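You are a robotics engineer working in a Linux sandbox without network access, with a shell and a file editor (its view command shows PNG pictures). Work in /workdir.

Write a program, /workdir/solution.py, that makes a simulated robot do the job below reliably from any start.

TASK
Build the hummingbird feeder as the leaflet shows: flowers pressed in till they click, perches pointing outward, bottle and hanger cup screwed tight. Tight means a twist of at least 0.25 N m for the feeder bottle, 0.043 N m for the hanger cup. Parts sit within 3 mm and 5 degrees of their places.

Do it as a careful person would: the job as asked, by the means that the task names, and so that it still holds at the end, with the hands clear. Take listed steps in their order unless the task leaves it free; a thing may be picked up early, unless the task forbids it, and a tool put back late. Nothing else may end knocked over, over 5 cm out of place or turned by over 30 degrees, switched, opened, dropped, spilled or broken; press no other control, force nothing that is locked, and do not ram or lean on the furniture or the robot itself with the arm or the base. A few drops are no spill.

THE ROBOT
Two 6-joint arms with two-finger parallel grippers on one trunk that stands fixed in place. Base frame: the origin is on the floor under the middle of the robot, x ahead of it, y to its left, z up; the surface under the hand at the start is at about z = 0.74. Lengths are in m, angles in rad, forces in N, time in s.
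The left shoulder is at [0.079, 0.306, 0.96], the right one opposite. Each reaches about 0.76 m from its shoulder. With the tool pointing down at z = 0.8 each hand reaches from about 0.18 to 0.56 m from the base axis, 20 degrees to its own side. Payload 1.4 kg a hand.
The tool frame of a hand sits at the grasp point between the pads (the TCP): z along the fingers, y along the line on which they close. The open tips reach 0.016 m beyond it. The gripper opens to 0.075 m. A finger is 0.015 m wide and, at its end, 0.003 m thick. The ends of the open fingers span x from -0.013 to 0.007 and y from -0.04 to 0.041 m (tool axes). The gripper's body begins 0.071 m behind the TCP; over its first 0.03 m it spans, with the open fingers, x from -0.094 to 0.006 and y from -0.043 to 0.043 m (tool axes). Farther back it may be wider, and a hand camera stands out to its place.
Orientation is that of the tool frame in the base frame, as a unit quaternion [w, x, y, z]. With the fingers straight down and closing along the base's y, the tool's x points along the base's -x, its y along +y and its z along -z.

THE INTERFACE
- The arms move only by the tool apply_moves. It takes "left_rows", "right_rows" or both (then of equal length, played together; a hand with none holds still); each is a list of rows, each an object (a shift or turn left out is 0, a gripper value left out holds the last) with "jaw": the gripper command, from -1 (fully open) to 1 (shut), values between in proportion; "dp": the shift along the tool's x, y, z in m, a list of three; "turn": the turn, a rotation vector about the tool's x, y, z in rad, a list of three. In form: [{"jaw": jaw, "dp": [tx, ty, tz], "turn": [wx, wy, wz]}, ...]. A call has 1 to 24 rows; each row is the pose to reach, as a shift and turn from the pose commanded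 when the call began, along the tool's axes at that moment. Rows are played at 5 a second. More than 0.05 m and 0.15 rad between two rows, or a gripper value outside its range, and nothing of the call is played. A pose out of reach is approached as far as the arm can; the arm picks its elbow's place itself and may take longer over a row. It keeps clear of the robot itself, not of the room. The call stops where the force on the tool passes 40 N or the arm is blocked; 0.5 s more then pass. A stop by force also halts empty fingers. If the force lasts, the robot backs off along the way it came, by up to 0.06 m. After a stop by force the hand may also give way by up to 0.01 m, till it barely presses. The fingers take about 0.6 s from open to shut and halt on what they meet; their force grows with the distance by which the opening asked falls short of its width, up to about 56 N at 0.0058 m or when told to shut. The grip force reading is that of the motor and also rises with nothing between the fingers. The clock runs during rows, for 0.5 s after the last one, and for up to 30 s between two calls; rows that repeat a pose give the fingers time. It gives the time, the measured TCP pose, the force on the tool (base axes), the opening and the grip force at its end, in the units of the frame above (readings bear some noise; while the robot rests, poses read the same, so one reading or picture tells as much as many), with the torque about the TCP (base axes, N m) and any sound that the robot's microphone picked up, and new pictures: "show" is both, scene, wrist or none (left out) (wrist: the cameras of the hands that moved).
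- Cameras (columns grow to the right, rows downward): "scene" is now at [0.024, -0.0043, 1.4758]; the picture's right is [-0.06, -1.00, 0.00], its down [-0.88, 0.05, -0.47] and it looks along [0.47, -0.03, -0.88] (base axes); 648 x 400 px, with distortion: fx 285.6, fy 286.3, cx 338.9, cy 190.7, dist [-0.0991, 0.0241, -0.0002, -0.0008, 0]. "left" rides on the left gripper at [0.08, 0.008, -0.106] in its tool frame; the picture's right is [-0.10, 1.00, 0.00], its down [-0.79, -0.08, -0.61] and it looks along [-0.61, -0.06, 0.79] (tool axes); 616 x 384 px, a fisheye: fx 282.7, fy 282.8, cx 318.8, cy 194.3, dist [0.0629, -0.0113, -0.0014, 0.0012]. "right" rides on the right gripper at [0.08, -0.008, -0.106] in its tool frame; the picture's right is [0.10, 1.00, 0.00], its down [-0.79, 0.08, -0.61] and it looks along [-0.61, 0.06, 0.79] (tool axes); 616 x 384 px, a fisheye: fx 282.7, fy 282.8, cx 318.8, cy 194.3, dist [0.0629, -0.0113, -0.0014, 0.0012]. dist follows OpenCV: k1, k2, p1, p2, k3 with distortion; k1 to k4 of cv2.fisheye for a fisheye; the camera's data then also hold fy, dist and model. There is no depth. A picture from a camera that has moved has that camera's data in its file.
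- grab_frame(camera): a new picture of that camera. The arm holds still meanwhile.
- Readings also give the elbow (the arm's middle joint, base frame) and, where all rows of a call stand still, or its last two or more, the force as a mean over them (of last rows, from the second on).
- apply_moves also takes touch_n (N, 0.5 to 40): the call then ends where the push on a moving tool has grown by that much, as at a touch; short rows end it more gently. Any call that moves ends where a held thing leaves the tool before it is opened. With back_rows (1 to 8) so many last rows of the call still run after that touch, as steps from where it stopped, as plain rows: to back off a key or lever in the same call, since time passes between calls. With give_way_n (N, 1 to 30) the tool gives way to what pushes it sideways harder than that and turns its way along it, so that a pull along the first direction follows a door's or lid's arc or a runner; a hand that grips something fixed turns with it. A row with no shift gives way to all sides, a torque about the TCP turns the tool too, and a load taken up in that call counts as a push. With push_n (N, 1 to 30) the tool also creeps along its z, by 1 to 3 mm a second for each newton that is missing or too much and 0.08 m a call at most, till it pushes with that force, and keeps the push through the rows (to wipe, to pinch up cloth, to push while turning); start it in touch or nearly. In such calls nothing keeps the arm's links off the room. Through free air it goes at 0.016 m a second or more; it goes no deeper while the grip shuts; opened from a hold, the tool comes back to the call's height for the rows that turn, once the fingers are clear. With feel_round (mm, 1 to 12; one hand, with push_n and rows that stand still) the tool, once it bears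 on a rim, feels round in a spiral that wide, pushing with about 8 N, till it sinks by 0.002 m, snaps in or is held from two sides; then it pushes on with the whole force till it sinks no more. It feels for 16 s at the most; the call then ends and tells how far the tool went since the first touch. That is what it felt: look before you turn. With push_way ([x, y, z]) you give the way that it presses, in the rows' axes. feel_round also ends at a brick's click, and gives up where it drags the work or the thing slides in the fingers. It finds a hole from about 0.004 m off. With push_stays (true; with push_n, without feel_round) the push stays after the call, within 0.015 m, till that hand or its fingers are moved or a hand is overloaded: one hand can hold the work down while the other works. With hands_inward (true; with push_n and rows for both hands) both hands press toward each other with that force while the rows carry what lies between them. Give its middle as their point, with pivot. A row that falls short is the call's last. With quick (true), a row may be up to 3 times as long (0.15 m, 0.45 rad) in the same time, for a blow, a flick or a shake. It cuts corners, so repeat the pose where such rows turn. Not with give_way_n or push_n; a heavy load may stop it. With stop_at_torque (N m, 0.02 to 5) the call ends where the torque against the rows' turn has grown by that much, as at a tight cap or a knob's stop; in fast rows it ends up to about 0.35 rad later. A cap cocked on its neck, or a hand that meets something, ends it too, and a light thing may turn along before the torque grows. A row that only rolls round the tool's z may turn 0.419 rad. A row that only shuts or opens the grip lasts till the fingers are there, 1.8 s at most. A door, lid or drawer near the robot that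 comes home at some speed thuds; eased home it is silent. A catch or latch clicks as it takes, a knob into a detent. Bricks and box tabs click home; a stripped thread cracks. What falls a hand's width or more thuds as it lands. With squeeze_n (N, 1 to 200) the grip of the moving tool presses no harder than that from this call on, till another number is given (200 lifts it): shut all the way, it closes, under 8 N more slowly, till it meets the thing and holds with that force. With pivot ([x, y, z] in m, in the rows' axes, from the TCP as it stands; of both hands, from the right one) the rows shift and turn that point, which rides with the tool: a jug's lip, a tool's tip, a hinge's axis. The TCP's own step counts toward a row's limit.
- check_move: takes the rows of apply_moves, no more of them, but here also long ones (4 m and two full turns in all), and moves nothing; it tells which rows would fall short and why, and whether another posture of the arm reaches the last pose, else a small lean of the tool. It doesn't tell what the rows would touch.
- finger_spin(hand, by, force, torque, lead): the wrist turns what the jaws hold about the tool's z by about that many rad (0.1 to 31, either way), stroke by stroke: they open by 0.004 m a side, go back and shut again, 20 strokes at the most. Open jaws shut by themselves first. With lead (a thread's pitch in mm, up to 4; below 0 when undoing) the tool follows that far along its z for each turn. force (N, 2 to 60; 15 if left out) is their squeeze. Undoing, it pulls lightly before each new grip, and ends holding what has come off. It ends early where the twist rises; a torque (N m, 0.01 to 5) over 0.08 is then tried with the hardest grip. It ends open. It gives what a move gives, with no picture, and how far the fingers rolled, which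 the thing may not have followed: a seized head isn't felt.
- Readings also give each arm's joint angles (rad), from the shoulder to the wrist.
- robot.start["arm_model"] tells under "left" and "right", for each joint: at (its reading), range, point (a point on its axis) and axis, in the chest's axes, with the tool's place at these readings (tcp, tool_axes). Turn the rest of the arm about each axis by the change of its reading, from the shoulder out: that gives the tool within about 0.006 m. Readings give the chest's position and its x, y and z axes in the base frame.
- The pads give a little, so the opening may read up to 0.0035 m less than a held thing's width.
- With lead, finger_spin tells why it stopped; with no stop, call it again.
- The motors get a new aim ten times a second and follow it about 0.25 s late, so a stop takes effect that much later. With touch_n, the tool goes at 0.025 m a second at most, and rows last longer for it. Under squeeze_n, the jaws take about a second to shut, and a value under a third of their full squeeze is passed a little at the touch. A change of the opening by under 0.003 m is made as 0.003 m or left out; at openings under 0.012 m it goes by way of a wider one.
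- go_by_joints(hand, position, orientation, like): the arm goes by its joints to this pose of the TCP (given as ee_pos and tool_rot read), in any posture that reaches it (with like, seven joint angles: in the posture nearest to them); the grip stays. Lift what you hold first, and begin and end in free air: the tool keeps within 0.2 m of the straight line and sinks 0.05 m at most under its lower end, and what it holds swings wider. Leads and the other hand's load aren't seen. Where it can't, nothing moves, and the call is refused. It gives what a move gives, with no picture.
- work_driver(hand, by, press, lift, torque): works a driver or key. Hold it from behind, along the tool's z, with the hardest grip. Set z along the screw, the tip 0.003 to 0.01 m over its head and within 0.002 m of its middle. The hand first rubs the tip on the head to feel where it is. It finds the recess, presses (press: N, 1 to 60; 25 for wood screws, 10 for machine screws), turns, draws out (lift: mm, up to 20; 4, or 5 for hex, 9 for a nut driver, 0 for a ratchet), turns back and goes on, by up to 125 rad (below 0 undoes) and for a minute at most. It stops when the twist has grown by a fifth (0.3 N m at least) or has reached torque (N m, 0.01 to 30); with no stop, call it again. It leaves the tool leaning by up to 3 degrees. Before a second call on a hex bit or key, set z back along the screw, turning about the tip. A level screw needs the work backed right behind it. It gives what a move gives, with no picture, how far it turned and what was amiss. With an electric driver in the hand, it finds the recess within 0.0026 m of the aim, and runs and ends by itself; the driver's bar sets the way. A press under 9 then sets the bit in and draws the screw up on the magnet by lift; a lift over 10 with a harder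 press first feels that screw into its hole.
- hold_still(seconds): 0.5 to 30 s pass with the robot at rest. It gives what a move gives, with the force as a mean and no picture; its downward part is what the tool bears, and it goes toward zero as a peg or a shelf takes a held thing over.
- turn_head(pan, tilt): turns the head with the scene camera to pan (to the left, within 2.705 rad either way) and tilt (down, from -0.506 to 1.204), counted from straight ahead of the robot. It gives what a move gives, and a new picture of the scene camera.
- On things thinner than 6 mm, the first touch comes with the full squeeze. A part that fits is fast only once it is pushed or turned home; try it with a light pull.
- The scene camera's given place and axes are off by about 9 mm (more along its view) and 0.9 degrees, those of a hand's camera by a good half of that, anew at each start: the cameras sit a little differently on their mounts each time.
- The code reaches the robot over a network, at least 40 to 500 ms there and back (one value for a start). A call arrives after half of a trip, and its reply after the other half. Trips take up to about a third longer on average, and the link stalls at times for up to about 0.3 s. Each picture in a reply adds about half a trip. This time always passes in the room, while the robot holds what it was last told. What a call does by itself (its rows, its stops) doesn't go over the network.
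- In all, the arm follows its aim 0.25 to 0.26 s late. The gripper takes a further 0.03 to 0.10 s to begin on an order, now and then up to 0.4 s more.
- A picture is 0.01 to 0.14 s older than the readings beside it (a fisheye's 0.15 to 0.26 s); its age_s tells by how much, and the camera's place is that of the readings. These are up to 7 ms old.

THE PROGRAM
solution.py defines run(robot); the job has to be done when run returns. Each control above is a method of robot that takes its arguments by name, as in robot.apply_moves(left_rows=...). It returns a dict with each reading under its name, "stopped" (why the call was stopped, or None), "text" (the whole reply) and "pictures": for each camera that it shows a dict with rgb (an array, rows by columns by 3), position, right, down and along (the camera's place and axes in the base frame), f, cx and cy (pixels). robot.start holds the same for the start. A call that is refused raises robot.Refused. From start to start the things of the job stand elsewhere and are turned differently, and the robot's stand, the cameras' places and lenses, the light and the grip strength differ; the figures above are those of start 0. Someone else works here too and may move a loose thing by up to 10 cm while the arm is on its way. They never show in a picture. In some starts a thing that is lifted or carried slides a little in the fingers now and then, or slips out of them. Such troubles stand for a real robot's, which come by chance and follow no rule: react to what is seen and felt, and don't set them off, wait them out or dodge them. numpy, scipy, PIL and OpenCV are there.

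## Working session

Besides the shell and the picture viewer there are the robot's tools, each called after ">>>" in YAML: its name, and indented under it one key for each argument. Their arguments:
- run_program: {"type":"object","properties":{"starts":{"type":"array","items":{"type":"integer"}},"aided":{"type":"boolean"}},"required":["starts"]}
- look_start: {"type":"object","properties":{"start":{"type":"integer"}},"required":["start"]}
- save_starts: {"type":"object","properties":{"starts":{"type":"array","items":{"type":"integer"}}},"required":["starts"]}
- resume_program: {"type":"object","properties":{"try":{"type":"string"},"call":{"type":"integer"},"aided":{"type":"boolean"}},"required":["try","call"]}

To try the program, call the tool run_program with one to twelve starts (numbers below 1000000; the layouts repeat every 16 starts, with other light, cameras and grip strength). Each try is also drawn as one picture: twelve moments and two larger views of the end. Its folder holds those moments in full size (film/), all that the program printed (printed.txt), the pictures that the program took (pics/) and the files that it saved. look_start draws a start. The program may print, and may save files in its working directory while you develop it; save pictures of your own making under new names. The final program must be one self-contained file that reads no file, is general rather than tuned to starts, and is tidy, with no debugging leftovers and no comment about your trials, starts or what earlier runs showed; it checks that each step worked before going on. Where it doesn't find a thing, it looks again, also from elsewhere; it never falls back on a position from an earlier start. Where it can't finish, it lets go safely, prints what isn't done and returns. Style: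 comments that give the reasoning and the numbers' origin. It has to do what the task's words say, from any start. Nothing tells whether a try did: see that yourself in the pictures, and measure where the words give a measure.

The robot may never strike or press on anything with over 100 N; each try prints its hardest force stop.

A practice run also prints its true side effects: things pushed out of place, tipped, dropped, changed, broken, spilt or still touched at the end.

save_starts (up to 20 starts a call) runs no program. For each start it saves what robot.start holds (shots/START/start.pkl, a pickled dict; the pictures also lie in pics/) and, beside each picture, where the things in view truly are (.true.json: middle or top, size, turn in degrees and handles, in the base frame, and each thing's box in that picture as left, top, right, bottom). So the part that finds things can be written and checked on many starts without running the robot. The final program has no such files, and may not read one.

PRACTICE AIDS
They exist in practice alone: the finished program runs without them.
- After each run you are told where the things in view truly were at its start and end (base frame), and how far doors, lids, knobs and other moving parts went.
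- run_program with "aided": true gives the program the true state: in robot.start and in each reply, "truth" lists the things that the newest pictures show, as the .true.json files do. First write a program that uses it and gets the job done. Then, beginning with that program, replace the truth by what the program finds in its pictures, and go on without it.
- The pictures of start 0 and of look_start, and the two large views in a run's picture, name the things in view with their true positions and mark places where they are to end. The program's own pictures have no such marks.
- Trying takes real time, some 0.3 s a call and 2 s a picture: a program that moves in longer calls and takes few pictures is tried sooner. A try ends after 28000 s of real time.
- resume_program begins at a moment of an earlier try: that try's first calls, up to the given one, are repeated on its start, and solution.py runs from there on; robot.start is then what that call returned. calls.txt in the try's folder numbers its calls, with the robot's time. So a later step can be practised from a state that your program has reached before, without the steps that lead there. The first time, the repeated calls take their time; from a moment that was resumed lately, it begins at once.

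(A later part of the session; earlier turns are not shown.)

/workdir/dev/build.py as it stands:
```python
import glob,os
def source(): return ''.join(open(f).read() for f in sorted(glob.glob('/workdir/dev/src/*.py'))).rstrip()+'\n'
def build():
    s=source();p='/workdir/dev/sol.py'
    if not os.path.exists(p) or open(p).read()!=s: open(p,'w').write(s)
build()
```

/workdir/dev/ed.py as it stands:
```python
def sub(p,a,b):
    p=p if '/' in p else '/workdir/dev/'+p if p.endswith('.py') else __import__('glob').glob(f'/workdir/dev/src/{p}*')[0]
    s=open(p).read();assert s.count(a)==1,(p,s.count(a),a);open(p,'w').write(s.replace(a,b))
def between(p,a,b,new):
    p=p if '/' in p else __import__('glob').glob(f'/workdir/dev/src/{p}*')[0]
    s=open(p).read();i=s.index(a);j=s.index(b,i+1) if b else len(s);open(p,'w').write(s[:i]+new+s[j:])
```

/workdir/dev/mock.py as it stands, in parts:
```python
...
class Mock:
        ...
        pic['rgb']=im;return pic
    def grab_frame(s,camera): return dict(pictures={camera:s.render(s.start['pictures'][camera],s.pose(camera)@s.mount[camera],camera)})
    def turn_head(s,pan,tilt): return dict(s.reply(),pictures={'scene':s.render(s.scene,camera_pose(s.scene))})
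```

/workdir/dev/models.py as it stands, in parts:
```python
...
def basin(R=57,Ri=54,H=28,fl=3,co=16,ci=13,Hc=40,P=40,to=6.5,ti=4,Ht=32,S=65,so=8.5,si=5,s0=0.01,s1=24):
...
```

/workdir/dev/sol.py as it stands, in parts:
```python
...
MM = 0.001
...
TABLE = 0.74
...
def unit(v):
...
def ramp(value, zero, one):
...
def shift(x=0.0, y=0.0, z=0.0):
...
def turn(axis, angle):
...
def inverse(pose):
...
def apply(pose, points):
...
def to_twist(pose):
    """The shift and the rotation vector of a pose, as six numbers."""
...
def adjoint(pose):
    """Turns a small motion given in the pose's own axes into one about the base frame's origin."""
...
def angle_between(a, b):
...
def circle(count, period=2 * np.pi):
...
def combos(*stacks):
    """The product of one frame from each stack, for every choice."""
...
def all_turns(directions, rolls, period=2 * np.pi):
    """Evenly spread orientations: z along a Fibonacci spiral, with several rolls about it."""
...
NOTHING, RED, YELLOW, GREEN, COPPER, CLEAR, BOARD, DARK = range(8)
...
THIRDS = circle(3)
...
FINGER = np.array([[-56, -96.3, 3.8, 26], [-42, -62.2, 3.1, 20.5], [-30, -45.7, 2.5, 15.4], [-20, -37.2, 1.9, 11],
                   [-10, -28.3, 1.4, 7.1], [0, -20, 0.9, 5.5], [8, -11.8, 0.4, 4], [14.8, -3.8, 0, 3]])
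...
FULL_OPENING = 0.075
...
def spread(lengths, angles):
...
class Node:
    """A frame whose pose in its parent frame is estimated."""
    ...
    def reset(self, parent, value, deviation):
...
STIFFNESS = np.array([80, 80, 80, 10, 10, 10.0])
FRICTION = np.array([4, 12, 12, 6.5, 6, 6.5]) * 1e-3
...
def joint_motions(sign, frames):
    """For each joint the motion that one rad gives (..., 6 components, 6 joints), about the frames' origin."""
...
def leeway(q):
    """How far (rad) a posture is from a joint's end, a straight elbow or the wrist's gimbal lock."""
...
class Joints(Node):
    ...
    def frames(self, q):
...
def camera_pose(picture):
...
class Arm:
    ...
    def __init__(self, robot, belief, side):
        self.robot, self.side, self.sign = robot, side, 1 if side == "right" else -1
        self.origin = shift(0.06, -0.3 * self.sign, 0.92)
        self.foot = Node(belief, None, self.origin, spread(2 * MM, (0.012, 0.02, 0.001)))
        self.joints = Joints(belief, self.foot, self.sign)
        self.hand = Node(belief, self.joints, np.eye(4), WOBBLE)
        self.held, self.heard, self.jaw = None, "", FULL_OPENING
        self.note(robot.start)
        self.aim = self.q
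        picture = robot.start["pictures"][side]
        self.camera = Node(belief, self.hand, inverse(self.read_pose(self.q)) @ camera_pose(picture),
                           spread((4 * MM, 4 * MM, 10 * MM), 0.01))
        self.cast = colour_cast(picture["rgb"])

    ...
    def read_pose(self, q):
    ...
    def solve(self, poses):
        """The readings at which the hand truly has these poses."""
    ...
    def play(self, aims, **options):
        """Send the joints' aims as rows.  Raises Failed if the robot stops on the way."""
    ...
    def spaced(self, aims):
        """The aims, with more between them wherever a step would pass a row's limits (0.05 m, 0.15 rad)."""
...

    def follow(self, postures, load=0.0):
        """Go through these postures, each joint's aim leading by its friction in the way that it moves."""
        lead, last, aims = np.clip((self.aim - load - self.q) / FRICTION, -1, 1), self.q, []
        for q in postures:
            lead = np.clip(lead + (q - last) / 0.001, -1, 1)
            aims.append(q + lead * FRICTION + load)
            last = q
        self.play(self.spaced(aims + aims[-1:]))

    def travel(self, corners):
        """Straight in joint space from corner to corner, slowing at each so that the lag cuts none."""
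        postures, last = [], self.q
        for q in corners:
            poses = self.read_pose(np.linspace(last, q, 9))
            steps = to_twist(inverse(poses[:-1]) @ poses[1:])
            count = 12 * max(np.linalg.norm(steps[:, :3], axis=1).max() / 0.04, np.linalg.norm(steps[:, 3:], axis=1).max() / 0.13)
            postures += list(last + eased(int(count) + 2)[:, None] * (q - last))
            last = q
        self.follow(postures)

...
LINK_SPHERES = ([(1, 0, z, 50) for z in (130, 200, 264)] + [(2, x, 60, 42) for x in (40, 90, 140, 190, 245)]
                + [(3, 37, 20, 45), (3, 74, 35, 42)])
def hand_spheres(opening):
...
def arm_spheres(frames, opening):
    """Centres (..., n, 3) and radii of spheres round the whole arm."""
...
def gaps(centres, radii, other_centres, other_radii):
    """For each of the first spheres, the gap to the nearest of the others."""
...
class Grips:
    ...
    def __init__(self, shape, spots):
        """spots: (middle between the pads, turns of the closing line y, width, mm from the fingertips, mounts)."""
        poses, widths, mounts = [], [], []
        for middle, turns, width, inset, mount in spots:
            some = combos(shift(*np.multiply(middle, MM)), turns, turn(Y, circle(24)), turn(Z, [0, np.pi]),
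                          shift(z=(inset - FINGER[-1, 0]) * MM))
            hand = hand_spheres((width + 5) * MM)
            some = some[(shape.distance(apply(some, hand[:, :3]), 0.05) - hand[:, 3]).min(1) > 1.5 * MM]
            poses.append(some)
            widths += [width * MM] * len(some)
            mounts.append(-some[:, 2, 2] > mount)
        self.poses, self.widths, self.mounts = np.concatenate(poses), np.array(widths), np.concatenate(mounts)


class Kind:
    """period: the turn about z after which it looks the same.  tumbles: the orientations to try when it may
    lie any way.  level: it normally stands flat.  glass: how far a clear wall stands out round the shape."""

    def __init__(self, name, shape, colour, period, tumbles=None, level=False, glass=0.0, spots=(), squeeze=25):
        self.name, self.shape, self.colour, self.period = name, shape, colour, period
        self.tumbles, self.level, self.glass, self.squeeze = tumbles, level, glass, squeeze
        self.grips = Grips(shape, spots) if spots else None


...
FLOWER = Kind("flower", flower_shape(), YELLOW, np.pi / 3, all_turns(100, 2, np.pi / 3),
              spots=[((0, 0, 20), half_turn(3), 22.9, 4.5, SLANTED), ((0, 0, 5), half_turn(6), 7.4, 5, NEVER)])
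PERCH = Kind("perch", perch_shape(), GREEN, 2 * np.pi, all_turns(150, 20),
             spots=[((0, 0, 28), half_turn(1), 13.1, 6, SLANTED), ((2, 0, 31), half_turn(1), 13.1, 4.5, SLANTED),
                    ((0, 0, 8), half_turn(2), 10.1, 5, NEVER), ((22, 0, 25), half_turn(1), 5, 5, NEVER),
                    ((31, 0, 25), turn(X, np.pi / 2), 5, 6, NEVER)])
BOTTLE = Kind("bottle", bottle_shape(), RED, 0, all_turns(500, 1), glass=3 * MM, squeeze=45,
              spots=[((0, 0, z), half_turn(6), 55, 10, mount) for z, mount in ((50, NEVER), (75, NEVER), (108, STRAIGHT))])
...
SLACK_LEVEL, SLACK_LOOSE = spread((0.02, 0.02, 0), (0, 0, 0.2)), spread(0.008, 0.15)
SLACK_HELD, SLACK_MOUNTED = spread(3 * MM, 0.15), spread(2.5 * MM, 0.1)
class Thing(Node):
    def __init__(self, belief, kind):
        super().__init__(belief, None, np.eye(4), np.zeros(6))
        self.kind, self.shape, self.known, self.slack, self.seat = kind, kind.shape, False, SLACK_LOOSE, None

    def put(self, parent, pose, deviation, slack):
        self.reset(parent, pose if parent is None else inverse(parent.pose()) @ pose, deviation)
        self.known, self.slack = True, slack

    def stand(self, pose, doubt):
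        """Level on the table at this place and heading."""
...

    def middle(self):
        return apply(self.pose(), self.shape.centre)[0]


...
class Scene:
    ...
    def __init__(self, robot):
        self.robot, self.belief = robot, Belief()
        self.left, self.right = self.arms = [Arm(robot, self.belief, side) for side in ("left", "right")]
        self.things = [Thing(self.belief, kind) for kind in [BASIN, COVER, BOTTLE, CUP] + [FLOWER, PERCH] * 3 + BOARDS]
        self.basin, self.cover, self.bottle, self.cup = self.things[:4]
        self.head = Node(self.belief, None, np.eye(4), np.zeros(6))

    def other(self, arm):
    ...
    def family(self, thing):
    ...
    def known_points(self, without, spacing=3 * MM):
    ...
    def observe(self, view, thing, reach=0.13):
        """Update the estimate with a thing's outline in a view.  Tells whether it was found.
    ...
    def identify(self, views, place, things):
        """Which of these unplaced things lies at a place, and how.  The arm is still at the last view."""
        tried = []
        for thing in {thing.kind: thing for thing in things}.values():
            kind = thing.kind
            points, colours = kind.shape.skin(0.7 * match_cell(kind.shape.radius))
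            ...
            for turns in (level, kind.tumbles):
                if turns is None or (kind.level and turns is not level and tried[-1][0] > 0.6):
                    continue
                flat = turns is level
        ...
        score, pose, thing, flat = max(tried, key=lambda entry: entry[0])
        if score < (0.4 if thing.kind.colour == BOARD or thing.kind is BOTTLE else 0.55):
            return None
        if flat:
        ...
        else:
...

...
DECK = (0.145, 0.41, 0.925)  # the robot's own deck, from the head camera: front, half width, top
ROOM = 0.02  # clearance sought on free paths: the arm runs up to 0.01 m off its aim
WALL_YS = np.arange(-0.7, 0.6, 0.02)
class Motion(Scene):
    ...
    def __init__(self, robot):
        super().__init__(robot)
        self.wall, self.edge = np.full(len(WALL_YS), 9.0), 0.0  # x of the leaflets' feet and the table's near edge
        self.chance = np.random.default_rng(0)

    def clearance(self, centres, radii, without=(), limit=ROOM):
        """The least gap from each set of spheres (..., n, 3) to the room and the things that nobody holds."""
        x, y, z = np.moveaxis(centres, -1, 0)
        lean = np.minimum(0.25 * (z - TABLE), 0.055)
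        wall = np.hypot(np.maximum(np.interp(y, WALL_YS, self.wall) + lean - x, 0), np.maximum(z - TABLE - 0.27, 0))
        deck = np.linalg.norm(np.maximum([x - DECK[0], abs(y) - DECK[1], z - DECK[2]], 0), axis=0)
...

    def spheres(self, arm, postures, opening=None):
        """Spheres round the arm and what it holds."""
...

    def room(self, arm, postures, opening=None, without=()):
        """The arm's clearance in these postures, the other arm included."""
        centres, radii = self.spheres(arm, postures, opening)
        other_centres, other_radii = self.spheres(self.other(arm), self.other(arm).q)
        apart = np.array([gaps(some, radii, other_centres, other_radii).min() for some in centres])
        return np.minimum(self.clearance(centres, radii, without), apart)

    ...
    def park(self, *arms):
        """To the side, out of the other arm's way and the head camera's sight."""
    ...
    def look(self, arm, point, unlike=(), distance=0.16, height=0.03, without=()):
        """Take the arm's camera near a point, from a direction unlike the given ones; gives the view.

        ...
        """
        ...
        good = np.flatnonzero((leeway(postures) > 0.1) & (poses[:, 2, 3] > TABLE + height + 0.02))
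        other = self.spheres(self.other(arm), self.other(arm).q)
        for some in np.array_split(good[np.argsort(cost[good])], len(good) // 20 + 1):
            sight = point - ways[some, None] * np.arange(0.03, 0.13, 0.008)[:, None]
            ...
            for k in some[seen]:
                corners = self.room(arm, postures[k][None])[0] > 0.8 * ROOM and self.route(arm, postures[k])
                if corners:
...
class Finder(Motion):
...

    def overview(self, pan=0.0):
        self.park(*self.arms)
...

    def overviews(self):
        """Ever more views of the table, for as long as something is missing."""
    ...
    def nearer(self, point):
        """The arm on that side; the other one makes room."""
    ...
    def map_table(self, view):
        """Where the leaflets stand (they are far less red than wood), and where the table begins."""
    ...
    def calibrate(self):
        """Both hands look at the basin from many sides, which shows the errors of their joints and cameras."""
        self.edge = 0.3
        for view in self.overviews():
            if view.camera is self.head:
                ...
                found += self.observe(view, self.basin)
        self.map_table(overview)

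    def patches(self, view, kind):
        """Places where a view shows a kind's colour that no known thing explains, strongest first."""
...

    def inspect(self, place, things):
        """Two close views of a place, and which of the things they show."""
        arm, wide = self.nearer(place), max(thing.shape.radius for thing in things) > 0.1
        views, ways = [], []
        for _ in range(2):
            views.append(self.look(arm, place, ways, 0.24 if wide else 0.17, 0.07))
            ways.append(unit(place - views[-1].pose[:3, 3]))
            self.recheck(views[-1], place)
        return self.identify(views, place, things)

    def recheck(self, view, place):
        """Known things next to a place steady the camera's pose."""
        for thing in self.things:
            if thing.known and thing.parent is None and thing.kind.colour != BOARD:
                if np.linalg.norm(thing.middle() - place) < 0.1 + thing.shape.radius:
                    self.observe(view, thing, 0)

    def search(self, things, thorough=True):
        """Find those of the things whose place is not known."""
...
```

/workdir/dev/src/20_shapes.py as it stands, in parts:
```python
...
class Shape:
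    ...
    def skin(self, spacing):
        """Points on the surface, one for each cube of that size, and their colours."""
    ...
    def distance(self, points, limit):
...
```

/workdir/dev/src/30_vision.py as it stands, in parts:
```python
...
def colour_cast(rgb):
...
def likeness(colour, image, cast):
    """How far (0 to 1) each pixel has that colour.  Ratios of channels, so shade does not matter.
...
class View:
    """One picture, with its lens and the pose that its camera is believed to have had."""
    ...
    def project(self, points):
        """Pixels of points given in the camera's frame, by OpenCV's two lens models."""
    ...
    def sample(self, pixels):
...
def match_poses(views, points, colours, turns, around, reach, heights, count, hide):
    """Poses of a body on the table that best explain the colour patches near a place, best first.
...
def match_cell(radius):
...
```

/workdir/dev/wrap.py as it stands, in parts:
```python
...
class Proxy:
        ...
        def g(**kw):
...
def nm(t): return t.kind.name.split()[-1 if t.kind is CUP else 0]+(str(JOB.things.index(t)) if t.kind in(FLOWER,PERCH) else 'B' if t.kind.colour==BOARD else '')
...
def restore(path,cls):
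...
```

```bash
cd /workdir/dev; python - <<'E'
from ed import *
# --- finder
between('75','    def overview(self','    def overviews','''    def overview(self):
        self.park(*self.arms)
        picture = self.robot.grab_frame(camera="scene")["pictures"]["scene"]
        return View(picture, self.head, colour_cast(picture["rgb"]))

''')
sub('60','''        self.head = Node(self.belief, None, np.eye(4), np.zeros(6))
''','''        picture = robot.turn_head(pan=0.0, tilt=1.0)["pictures"]["scene"]  # straight ahead shows the whole table
        self.head = Node(self.belief, None, camera_pose(picture), spread((5 * MM, 5 * MM, 9 * MM), 0.012))
''')
sub('75','''        self.map_table(overview)

''','''        overview.pose = self.head.pose()
        self.map_table(overview)
        self.wary = 0.008

''')
sub('75','''        self.edge = 0.3
''','')
sub('70','''        self.wall, self.edge = np.full(len(WALL_YS), 9.0), 0.0  # x of the leaflets' feet and the table's near edge
''','''        self.wall, self.edge = np.full(len(WALL_YS), 9.0), 0.0  # x of the leaflets' feet and the table's near edge
        self.wary = 0.045  # the arms' bulk keeps this much farther from the leaflets; less once they are calibrated
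''')
sub('70','''        lean = np.minimum(0.25 * (z - TABLE), 0.055)
''','''        lean = np.minimum(0.25 * (z - TABLE), 0.055) - self.wary * ramp(radii, 0.003, 0.01)
''')
sub('70','''        other = self.spheres(self.other(arm), self.other(arm).q)
        for some''','''        other = self.spheres(self.other(arm), self.other(arm).q)
        for some''')
sub('70','''    def room(self, arm, postures, opening=None, without=()):
        """The arm's clearance in these postures, the other arm included."""
''','''    def room(self, arm, postures, elbow_room=0.0):
        """The arm's clearance in these postures; the other arm counts as nearer by elbow_room."""
''')
sub('70','self.spheres(arm, postures, opening)\n        other_c','self.spheres(arm, postures)\n        other_c')
sub('70','np.minimum(self.clearance(centres, radii, without), apart)','np.minimum(self.clearance(centres, radii), apart - elbow_room)')
sub('70','self.room(arm, postures[k][None])[0] >','self.room(arm, postures[k][None], 0.025)[0] >')
between('75','    def inspect','    def recheck','''    def inspect(self, place, things):
        """Close views of a place, and which of the things they show."""
        arm, kind = self.nearer(place), things[0].kind
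        views, ways = [], []
        for _ in range(3):
            views.append(self.look(arm, place, ways, 0.27 if kind.colour == BOARD else 0.17, 0.07))
            ways.append(unit(place - views[-1].pose[:3, 3]))
            self.recheck(views[-1], place)
            if len(views) == 1 and kind.colour != BOARD:
                near = [spot for spot in self.patches(views[0], kind) if np.linalg.norm(spot - place) < 0.05]
                if not near:
                    return
                place = min(near, key=lambda spot: np.linalg.norm(spot - place))
            if len(views) > 1 and self.identify(views[-2:], place, things):
                return

''')
between('75','    def search',None,'''    def centred(self, view, place, kind):
        """A board's patch may lie anywhere along it; this gives its middle."""
        if kind.colour != BOARD:
            return place
        points, colours = kind.shape.skin(0.7 * match_cell(kind.shape.radius))
        pose = match_poses([view], points, colours, turn(Z, circle(30, np.pi)), place, 0.08, (0,), 1, self.known_points(()))[0]
        return np.r_[pose[:2, 3], place[2]]

    def forget_moved(self, view):
        """Loose parts whose colour is gone from their place in the head camera's view count as unknown."""
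        if not self.observe(view, self.basin):
            self.basin.stand(self.basin.pose(), 0.03)
        for thing in self.things[1:]:
            if thing.known and thing.parent is None and thing.kind.colour != BOARD:
                points = apply(inverse(view.pose) @ thing.pose(), thing.shape.skin(3 * MM)[0])
                in_sight = apply(view.pose, 0.7 * points)[:, 0].min() > DECK[0]
                if in_sight and likeness(thing.kind.colour, view.sample(view.project(points)[None]), view.cast).mean() < 0.12:
                    thing.known = False

    def search(self, things):
        """Check the head camera's view for changes, and find those of the things whose place is not known."""
        for view in self.overviews():
            if view.camera is self.head:
                self.forget_moved(view)
            for colour in (RED, COPPER, YELLOW, GREEN, BOARD):
                tried = []
                while len(tried) < 6:
                    missing = [thing for thing in things if not thing.known and thing.kind.colour == colour]
                    places = [place for place in (self.patches(view, missing[0].kind) if missing else ())
                              if all(np.linalg.norm(place - old) > 0.6 * missing[0].shape.radius for old in tried)]
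                    if not places:
                        break
                    tried.append(places[0])
                    try:
                        self.inspect(self.centred(view, places[0], missing[0].kind), missing)
                    except Failed:
                        pass
            if all(thing.known or thing.kind.colour == BOARD for thing in things):
                return


''')
sub('60','score < (0.4 if thing.kind.colour == BOARD or thing.kind is BOTTLE else 0.55)','score < (0.48 if thing.kind.colour == BOARD or thing.kind is BOTTLE else 0.6)')
sub('60','''                if turns is None or (kind.level and turns is not level and tried[-1][0] > 0.6):
''','''                if turns is None or (kind.level and turns is not level and tried[-1][0] > 0.55):
''')
sub('55','''        self.reset(parent, pose if parent is None else inverse(parent.pose()) @ pose, deviation)
        self.known, self.slack = True, slack
''','''        seen = np.r_[np.ones(5), self.kind.period > 0]  # no picture shows a round thing's turn about its axis
        self.reset(parent, pose if parent is None else inverse(parent.pose()) @ pose, deviation * seen)
        self.known, self.slack = True, slack
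''')
sub('mock.py',"    def grab_frame(s,camera): return dict","    def grab_frame(s,camera): return s.turn_head(0,0) if camera=='scene' else dict")
# --- arm
between('50','    def follow','    def travel','''    def follow(self, postures, loads=0.0, **options):
        """Go through these postures, each joint's aim leading by its friction in the way that it moves.

        loads: how far the joints' springs are to be wound up besides, at each posture.
        """
        lead, last, aims = np.clip((self.aim - self.wound - self.q) / FRICTION, -1, 1), self.q, []
        loads = np.broadcast_to(loads, (len(postures), 6))
        for q, load in zip(postures, loads):
            lead = np.clip(lead + (q - last) / 0.001, -1, 1)
            aims.append(q + lead * FRICTION + load)
            last = q
        self.wound = loads[-1]
        self.play(self.spaced(aims + aims[-1:]), **options)

    def winding(self, point, force, torque=np.zeros(3)):
        """How far each joint's aim has to lead for the hand to exert this force at a point, and this torque."""
        return np.r_[force, torque + np.cross(point, force)] @ joint_motions(self.sign, self.joints.frames(self.q)) / STIFFNESS

    def exerted(self, point):
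        """The force at a point and the torque about it that the springs now exert, give or take their friction."""
        wrench = np.linalg.solve(joint_motions(self.sign, self.joints.frames(self.q)).T, STIFFNESS * (self.aim - self.q))
        return wrench[:3], wrench[3:] - np.cross(point, wrench[:3])

    def settle(self, held, target, allowed, tries=5):
        """Bring a frame that rides on the hand to a target, within what is allowed along and about its axes.

        The big joints stick and then jump by 2 mm or so, so the wrist makes the last, small corrections.
        """
        extra = np.zeros(6)
        for _ in range(tries):
            pose = self.pose() @ held
            miss = to_twist(inverse(pose) @ target) / allowed
            if abs(miss).max() < 1:
                return True
            rows = adjoint(inverse(pose)) @ joint_motions(self.sign, self.joints.frames(self.q)) / allowed[:, None]
            for moving in (np.arange(6) > 2, np.ones(6, bool)):
                some = rows * moving
                step = np.linalg.solve(some.T @ some + np.eye(6) / 0.02 ** 2, some.T @ miss)
                if abs(rows @ step - miss).max() < 0.7:
                    break
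            way, before = np.sign(step) * (abs(step) > 0.001), self.q
            extra = np.where(extra * way > 0, extra, 0)
            aim = self.q + step * abs(way) + way * FRICTION + extra
            self.play(self.spaced([(self.aim + aim) / 2, aim, aim]))
            extra += np.where(abs(self.q - before) < 0.3 * abs(step), way * 0.25 * FRICTION, 0)
        return abs(to_twist(inverse(self.pose() @ held) @ target) / allowed).max() < 1

''')
sub('50','''        self.aim = self.q
        picture''','''        self.aim, self.wound = self.q, np.zeros(6)
        picture''')
sub('50','''        self.aim = self.q
        pose = self.read_pose(self.q)
''','''        self.aim, self.wound = self.q, np.zeros(6)
        pose = self.read_pose(self.q)
''')
E
cat > src/80_plans.py <<'E'
# ---------------------------------------------------------------- choosing grips

BACK = 0.035  # the fingers come to a grip, and leave it, straight along themselves from this far
LIFT = 0.03
LEAST = 1.2 * MM  # the tightest clearance that is planned for fingers
HANDOVER = 2.5  # its cost, against those of tight or awkward grips
# The giver's hand poses that are tried for a hand-over: in front of the robot, a little above the table.
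MEETINGS = combos(shift([0.33, 0.41]), shift(y=[-0.1, 0, 0.1]), shift(z=TABLE + np.array([0.09, 0.15])), all_turns(70, 10))


def awkwardness(postures, clearance):
    """A cost for tight spots and for postures near the arm's limits; infinite where it does not go at all."""
    free = leeway(postures).min(-1)
    return np.where((free > 0.06) & (clearance > LEAST), 2 * ramp(free, 0.35, 0.06) + 3 * ramp(clearance, 6 * MM, LEAST), np.inf)


def along(poses, distances):
    return poses[..., None, :, :] @ shift(z=-np.asarray(distances))


class Planner(Finder):
    """Which hand takes a part, and how, so that it can be mounted; by way of the other hand if need be."""

    def hand_clearance(self, arm, postures, openings, without):
        """The least clearance over each row of postures (n, m, 6), with each row's opening."""
        least = np.full(len(postures), -1.0)
        for opening in np.unique(openings):
            rows = np.flatnonzero((openings == opening) & (leeway(postures).min(-1) > 0.06))
            for some in np.array_split(rows, len(rows) // 100 + 1):
                centres, radii = arm_spheres(arm.joints.frames(postures[some]), opening)
                least[some] = self.clearance(centres, radii, without, 6 * MM).min(-1)
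        return least

    def picks(self, arm, thing):
        """For each of a thing's grips: what it costs to take it so where it lies, and how far to open."""
        grips = thing.kind.grips
        poses = thing.pose() @ grips.poses
        postures = arm.solve(np.concatenate([along(poses, [0, 0.012, BACK]), (shift(z=LIFT) @ poses)[:, None]], 1))
        openings = np.minimum(grips.widths + [[16 * MM], [9 * MM]], FULL_OPENING)
        costs = np.array([awkwardness(postures, self.hand_clearance(arm, postures, some, self.family(thing)))
                          + ramp(grips.gaps[k], 4 * MM, 0) + 0.6 * k for k, some in enumerate(openings)])
        choice = costs.argmin(0), np.arange(len(poses))
        return costs[choice] + 1.5 * (1 + poses[:, 2, 2]) + 0.8 * (grips.widths < 6 * MM), openings[choice]

    def puts(self, arm, thing, grips, widths, seats):
        """For each grip: what it costs to mount the thing with it, and the best of the seats (basin's frame)."""
        poses = (self.basin.pose() @ seats)[None] @ grips[:, None]
        flat = poses.reshape(-1, 4, 4)
        postures = arm.solve(np.concatenate([along(flat, [0, 0.015, BACK]), (shift(z=LIFT) @ flat)[:, None]], 1))
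        openings = np.repeat(widths, len(seats)) + 7 * MM
        costs = awkwardness(postures, self.hand_clearance(arm, postures, openings, [thing])) + 5 * (1 + flat[:, 2, 2])
        costs = costs.reshape(len(grips), len(seats))
        return costs.min(1), seats[costs.argmin(1)]

    def meetings(self, giver):
        postures = giver.solve(MEETINGS)
        good = leeway(postures) > 0.2
        centres, radii = arm_spheres(giver.joints.frames(postures[good]), 0.04)
        good[good] = self.clearance(centres, radii) > 0.9 * ROOM
        return MEETINGS[good], postures[good]

    def meeting(self, giver, thing, grip, other_grip, choices):
        """The cost of a hand-over between two grips, and the giver's posture for it."""
        taker, (poses, postures) = self.other(giver), choices
        parts = poses @ inverse(grip)
        takes = taker.solve(along(parts @ other_grip, [0, BACK]))
        backs = giver.solve(poses @ shift(z=-BACK))
        # Low, and not over the basin, in case the part should drop.
        costs = (awkwardness(np.concatenate([takes, postures[:, None], backs[:, None]], 1), ROOM) + (parts[:, 2, 3] - TABLE) / 0.12
                 + ramp(np.linalg.norm(parts[:, :2, 3] - self.basin.pose()[:2, 3], axis=1), 0.14, 0.08)
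                 + 2 * ramp(parts[:, 0, 3] - self.edge, 0.08, 0))
        for k in np.argsort(costs)[:12]:
            if np.isinf(costs[k]):
                break
            centres, radii = arm_spheres(taker.joints.frames(takes[k]), FULL_OPENING)
            own_centres, own_radii = arm_spheres(giver.joints.frames(postures[k]), 0.04)
            links = len(LINK_SPHERES)
            apart = min(gaps(centres[:, -links:], radii[-links:], own_centres, own_radii).min(),
                        gaps(centres, radii, own_centres[-links:], own_radii[-links:]).min())
            points = apply(parts[k], thing.shape.skin(8 * MM)[0])
            if min(apart, self.clearance(centres, radii, [thing]).min(), self.clearance(points, 0.005, [thing])) > 0.9 * ROOM:
                return costs[k], postures[k]
        return np.inf, None

    @staticmethod
    def share(grip, width, other_grips, other_widths):
        """The gap between two hands on one part, as the second comes open and the first leaves open."""
        out = []
        for other, other_width in zip(inverse(grip) @ other_grips, other_widths):
            least = -1.0
            if other[2, 2] < 0.55:  # nearer to parallel than this, the grippers' bodies always meet
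                least = 1.0
                for first, second, pose in ((width, other_width + 11 * MM, other), (other_width, width + 8 * MM, inverse(other))):
                    still, moving = hand_spheres(first), hand_spheres(second)
                    if least > 0:
                        least = min(least, gaps(apply(along(pose, [0, 0.01, 0.022]), moving[:, :3]), moving[:, 3], still[:, :3], still[:, 3]).min())
            out.append(least)
        return np.array(out)

    def onward(self, giver, thing, grip, width, goals, depth):
        """The cheapest way on from a grip by hand-overs: its cost, the taker's grip and the giver's posture.

        goals: for each arm, what it costs to mount the thing with each grip.
        """
        taker, grips = self.other(giver), thing.kind.grips
        costs = goals[taker].copy() if depth == 1 else np.zeros(len(grips.poses))
        usable = np.flatnonzero(np.isfinite(costs))
        between = self.share(grip, width, grips.poses[usable], grips.widths[usable])
        costs[usable] += np.where(between > 1.5 * MM, 3 * ramp(between, 7 * MM, 1.5 * MM), np.inf)
        best = np.inf, None, None
        for k in np.argsort(costs)[:8 if depth == 1 else 25]:
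            if costs[k] + HANDOVER * depth >= best[0]:
                break
            cost, posture = self.meeting(giver, thing, grip, grips.poses[k], self.choices[giver])
            if depth > 1 and np.isfinite(cost):
                cost += self.onward(taker, thing, grips.poses[k], grips.widths[k], goals, depth - 1)[0]
            best = min(best, (costs[k] + cost + HANDOVER, k, posture), key=lambda way: way[0])
        return best

    def goals(self, thing, seats, arms):
        """What it costs each arm to mount a thing with each of its grips."""
        grips, costs = thing.kind.grips, {}
        self.choices = {arm: self.meetings(arm) for arm in self.arms}
        for arm in self.arms:
            costs[arm] = np.full(len(grips.poses), np.inf)
            if arm in arms:
                costs[arm][grips.mounts] = self.puts(arm, thing, grips.poses[grips.mounts], grips.widths[grips.mounts], seats)[0]
        return costs

    def plan(self, things, goals):
        """The best of the things to take next: (cost, thing, arm, grip's index, opening)."""
        picks = []
        for thing in things:
            for arm in self.arms:
                costs, openings = self.picks(arm, thing)
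                costs = costs + thing.trouble(arm)
                picks += [(costs[k], thing, arm, k, openings[k]) for k in np.flatnonzero(np.isfinite(costs))]
        picks.sort(key=lambda pick: pick[0])
        best = min([(cost + goals[arm][k], thing, arm, k, opening) for cost, thing, arm, k, opening in picks] + [(np.inf,)],
                   key=lambda way: way[0])
        for depth, count in ((1, 60), (2, 6)):
            floor = HANDOVER * depth + min(costs.min() for costs in goals.values())
            for cost, thing, arm, k, opening in picks[:count]:
                if cost + floor + 1 < best[0] and (depth == 1 or np.isinf(best[0])):
                    grips = thing.kind.grips
                    cost += self.onward(arm, thing, grips.poses[k], grips.widths[k], goals, depth)[0]
                    best = min(best, (cost, thing, arm, k, opening), key=lambda way: way[0])
        return best


E
python - <<'E'
from ed import *
between('55','        poses, widths, mounts = [], [], []','class Kind','''        poses, widths, mounts = [], [], []
        for middle, turns, width, inset, mount in spots:
            some = combos(shift(*np.multiply(middle, MM)), turns, turn(Y, circle(24)), turn(Z, [0, np.pi]),
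                          shift(z=(inset - FINGER[-1, 0]) * MM))
            some = some[self.gap(shape, some, (width + 5) * MM) > 1.5 * MM]
            poses.append(some)
            widths += [width * MM] * len(some)
            mounts.append(-some[:, 2, 2] > mount)
        self.poses, self.widths, self.mounts = np.concatenate(poses), np.array(widths), np.concatenate(mounts)
        # How near the fingers pass the part itself as they come, wide open or barely.
        self.gaps = [[self.gap(shape, pose @ shift(z=[0, -0.01, -0.02]), width + wider).min()
                      for pose, width in zip(self.poses, self.widths)] for wider in (16 * MM, 9 * MM)]
        self.gaps = np.array(self.gaps)

    @staticmethod
    def gap(shape, poses, opening):
        hand = hand_spheres(opening)
        return (shape.distance(apply(poses, hand[:, :3]), 0.05) - hand[:, 3]).min(1)


''')
sub('55','''    def middle(self):''','''    def trouble(self, arm):
        """An added cost for each grip: those like one that has failed are tried last."""
        poses = self.kind.grips.poses
        return sum((3 * ramp(angle_between(poses, poses[k]), 0.7, 0) for who, k in self.failed if who is arm), np.zeros(len(poses)))

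    def middle(self):''')
sub('55','''        self.kind, self.shape, self.known, self.slack, self.seat = kind, kind.shape, False, SLACK_LOOSE, None
''','''        self.kind, self.shape, self.known, self.slack, self.failed = kind, kind.shape, False, SLACK_LOOSE, []
''')
E
cat > t4.py <<'E'
from wrap import *
import wrap,glob
for run in sys.argv[1:]:
    f=max(glob.glob(f'/workdir/runs/{run}/ck/*.pkl'),key=lambda f:int(f.split('/')[-1][:-4]))
    job=restore(f,Planner);job.wary=.008
    for t in job.things: t.failed=[]
    def show(things,seats,arms):
        t=time.time();goals=job.goals(things[0],seats,arms);t1=time.time()-t
        b=job.plan(things,goals)
        if np.isinf(b[0]): print(run,things[0].kind.name,'NO PLAN',[np.isfinite(g).sum() for g in goals.values()],[np.isfinite(job.picks(a,th)[0]).sum() for a in job.arms for th in things]);return things[0],seats[0]
        c,th,arm,k,op=b;g=th.kind.grips;H=th.pose()@g.poses[k];txt=f'{run} {nm(th)} cost {c:.1f} {arm.side} w{g.widths[k]*1e3:.0f} open {op*1e3:.0f} tilt {np.degrees(np.arccos(-H[2,2])):.0f}'
        for d in (1,2):
            o=job.onward(arm,th,g.poses[k],g.widths[k],goals,d)
            if min(o[0],goals[arm][k])<99: break
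        while o[0]<goals[arm][k]:
            arm=job.other(arm);k=o[1];txt+=f' -> {arm.side} w{g.widths[k]*1e3:.0f} ({o[0]:.1f})';o=job.onward(arm,th,g.poses[k],g.widths[k],goals,1)
        c,seat=job.puts(arm,th,g.poses[k][None],g.widths[k][None],seats)
        print(txt,f'put {c[0]:.1f} tilt {np.degrees(np.arccos(-g.poses[k][2,2])):.0f}  {t1:.1f}+{time.time()-t-t1:.1f}s')
        return th,seat[0]
    def put(th,seat): th.put(job.basin,job.basin.pose()@seat,spread(.0005,.01),SLACK_MOUNTED)
    put(*show([job.cover],shift(z=.026)@turn(Z,THIRDS),job.arms))
    for kind,r,z,n in((FLOWER,.04,.0165,12),(PERCH,.065,.0034,1)):
        free=list(THIRDS)
        while free:
            th,seat=show([t for t in job.things if t.kind is kind and t.parent is None],combos(turn(Z,free),shift(r,0,z),turn(Z,circle(n))),job.arms);put(th,seat)
            free.remove(min(free,key=lambda a:-np.cos(a-np.arctan2(seat[1,3],seat[0,3]))))
    job.basin.stand(shift(min(.42,job.wall[40]-.13),.1)@turn(Z,1),.001)
    put(*show([job.bottle],shift(z=.02)@turn(Z,circle(2)),[job.left]))
    put(*show([job.cup],shift(z=.156)@turn(Z,circle(12)),[job.left]))
E
cd ../tmp/m; time OMP_NUM_THREADS=1 python ../../dev/t4.py 013_start8 013_start12 011_start5
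```

```text
013_start8 cover cost 0.0 left w47 open 63 tilt 0 put 0.0 tilt 0  0.7+0.1s
013_start8 flower8 cost 2.3 left w23 open 39 tilt 1 put 2.3 tilt 0  2.3+0.3s
013_start8 flower6 cost 8.1 left w7 open 23 tilt 44 -> right w23 (7.2) put 2.3 tilt 0  1.6+3.4s
013_start8 flower4 cost 10.1 left w23 open 39 tilt 31 -> right w7 (9.9) -> left w23 (6.6) put 2.3 tilt 0  0.9+4.0s
013_start8 perch9 cost 1.0 right w13 open 29 tilt 4 put 1.0 tilt 15  0.3+0.2s
013_start8 perch7 cost 1.7 right w13 open 29 tilt 36 put 1.4 tilt 0  0.3+0.1s
013_start8 perch5 cost 3.9 right w13 open 29 tilt 10 put 3.1 tilt 0  0.3+0.1s
013_start8 bottle NO PLAN [np.int64(12), np.int64(0)] [np.int64(0), np.int64(0)]
013_start8 cup cost 6.2 right w45 open 61 tilt 16 -> left w45 (4.5) put 0.8 tilt 0  0.5+0.2s
013_start12 cover cost 2.3 left w47 open 63 tilt 45 put 1.5 tilt 45  0.2+0.1s
013_start12 flower NO PLAN [np.int64(0), np.int64(0)] [np.int64(20), np.int64(19), np.int64(20), np.int64(16), np.int64(0), np.int64(0)]
013_start12 flower NO PLAN [np.int64(0), np.int64(0)] [np.int64(19), np.int64(20), np.int64(0), np.int64(0)]
013_start12 flower NO PLAN [np.int64(0), np.int64(0)] [np.int64(20), np.int64(0)]
013_start12 perch9 cost 6.4 right w10 open 26 tilt 42 -> left w13 (4.8) put 1.1 tilt 30  0.2+0.3s
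013_start12 perch NO PLAN [np.int64(0), np.int64(0)] [np.int64(11), np.int64(0), np.int64(11), np.int64(13)]
013_start12 perch NO PLAN [np.int64(0), np.int64(0)] [np.int64(0), np.int64(13)]
013_start12 bottle cost 3.1 right w55 open 71 tilt 10 -> left w55 (3.1) put 0.0 tilt 0  0.2+0.2s
013_start12 cup cost 5.4 right w45 open 61 tilt 2 -> left w45 (4.9) put 1.4 tilt 0  0.5+0.2s
011_start5 cover cost 0.0 right w47 open 63 tilt 0 put 0.0 tilt 0  0.4+0.2s
011_start5 flower6 cost 2.3 right w23 open 39 tilt 1 put 2.3 tilt 0  1.7+0.2s
011_start5 flower8 cost 2.3 right w23 open 39 tilt 1 put 2.3 tilt 0  1.3+0.1s
011_start5 flower4 cost 7.7 left w23 open 32 tilt 15 put 4.8 tilt 15  0.9+0.1s
011_start5 perch7 cost 2.3 right w13 open 29 tilt 37 put 2.0 tilt 0  0.3+0.2s
011_start5 perch9 cost 3.7 right w13 open 22 tilt 22 put 3.0 tilt 45  0.3+0.2s
011_start5 perch NO PLAN [np.int64(0), np.int64(0)] [np.int64(0), np.int64(0)]
011_start5 bottle cost 2.9 right w55 open 71 tilt 3 -> left w55 (2.9) put 0.0 tilt 0  0.3+0.4s
011_start5 cup cost 4.6 right w45 open 61 tilt 1 -> left w45 (4.6) put 1.1 tilt 0  0.6+0.2s
real	0m35.196s
user	0m34.862s
sys	0m0.127s
```

```bash
cd /workdir; ls; ls dev dev/src; wc -l dev/src/*; cat solution.py
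```

```text
dev
pics
runs
shots
solution.py
start0
tmp
dev:
__pycache__
batch.py
build.py
cal1.py
cal2.py
cal3.py
dimfit.py
dims.py
dims2.py
ed.py
geo.py
kin.py
kin0.py
lay.py
load.py
mock.py
models.py
ov.py
rb.py
sheet.py
sol.py
src
t1.py
t2.py
t3.py
t4.py
wrap.py

dev/src:
10_frames.py
20_shapes.py
30_vision.py
40_belief.py
50_arm.py
55_kinds.py
60_scene.py
70_motion.py
75_finder.py
80_plans.py
  104 dev/src/10_frames.py
  209 dev/src/20_shapes.py
  273 dev/src/30_vision.py
   67 dev/src/40_belief.py
  325 dev/src/50_arm.py
   94 dev/src/55_kinds.py
  184 dev/src/60_scene.py
  114 dev/src/70_motion.py
  150 dev/src/75_finder.py
  150 dev/src/80_plans.py
 1670 total
import sys; sys.path.insert(0,'/workdir/dev')
from wrap import *
import wrap
def run(robot):
    job=begin(robot,Finder)
    try:
        job.calibrate(); checkpoint('cal')
        job.search(job.things); checkpoint('survey'); state()
        log(job.edge,job.wall)
    except Exception:
        log(traceback.format_exc()); print('EXC')
```

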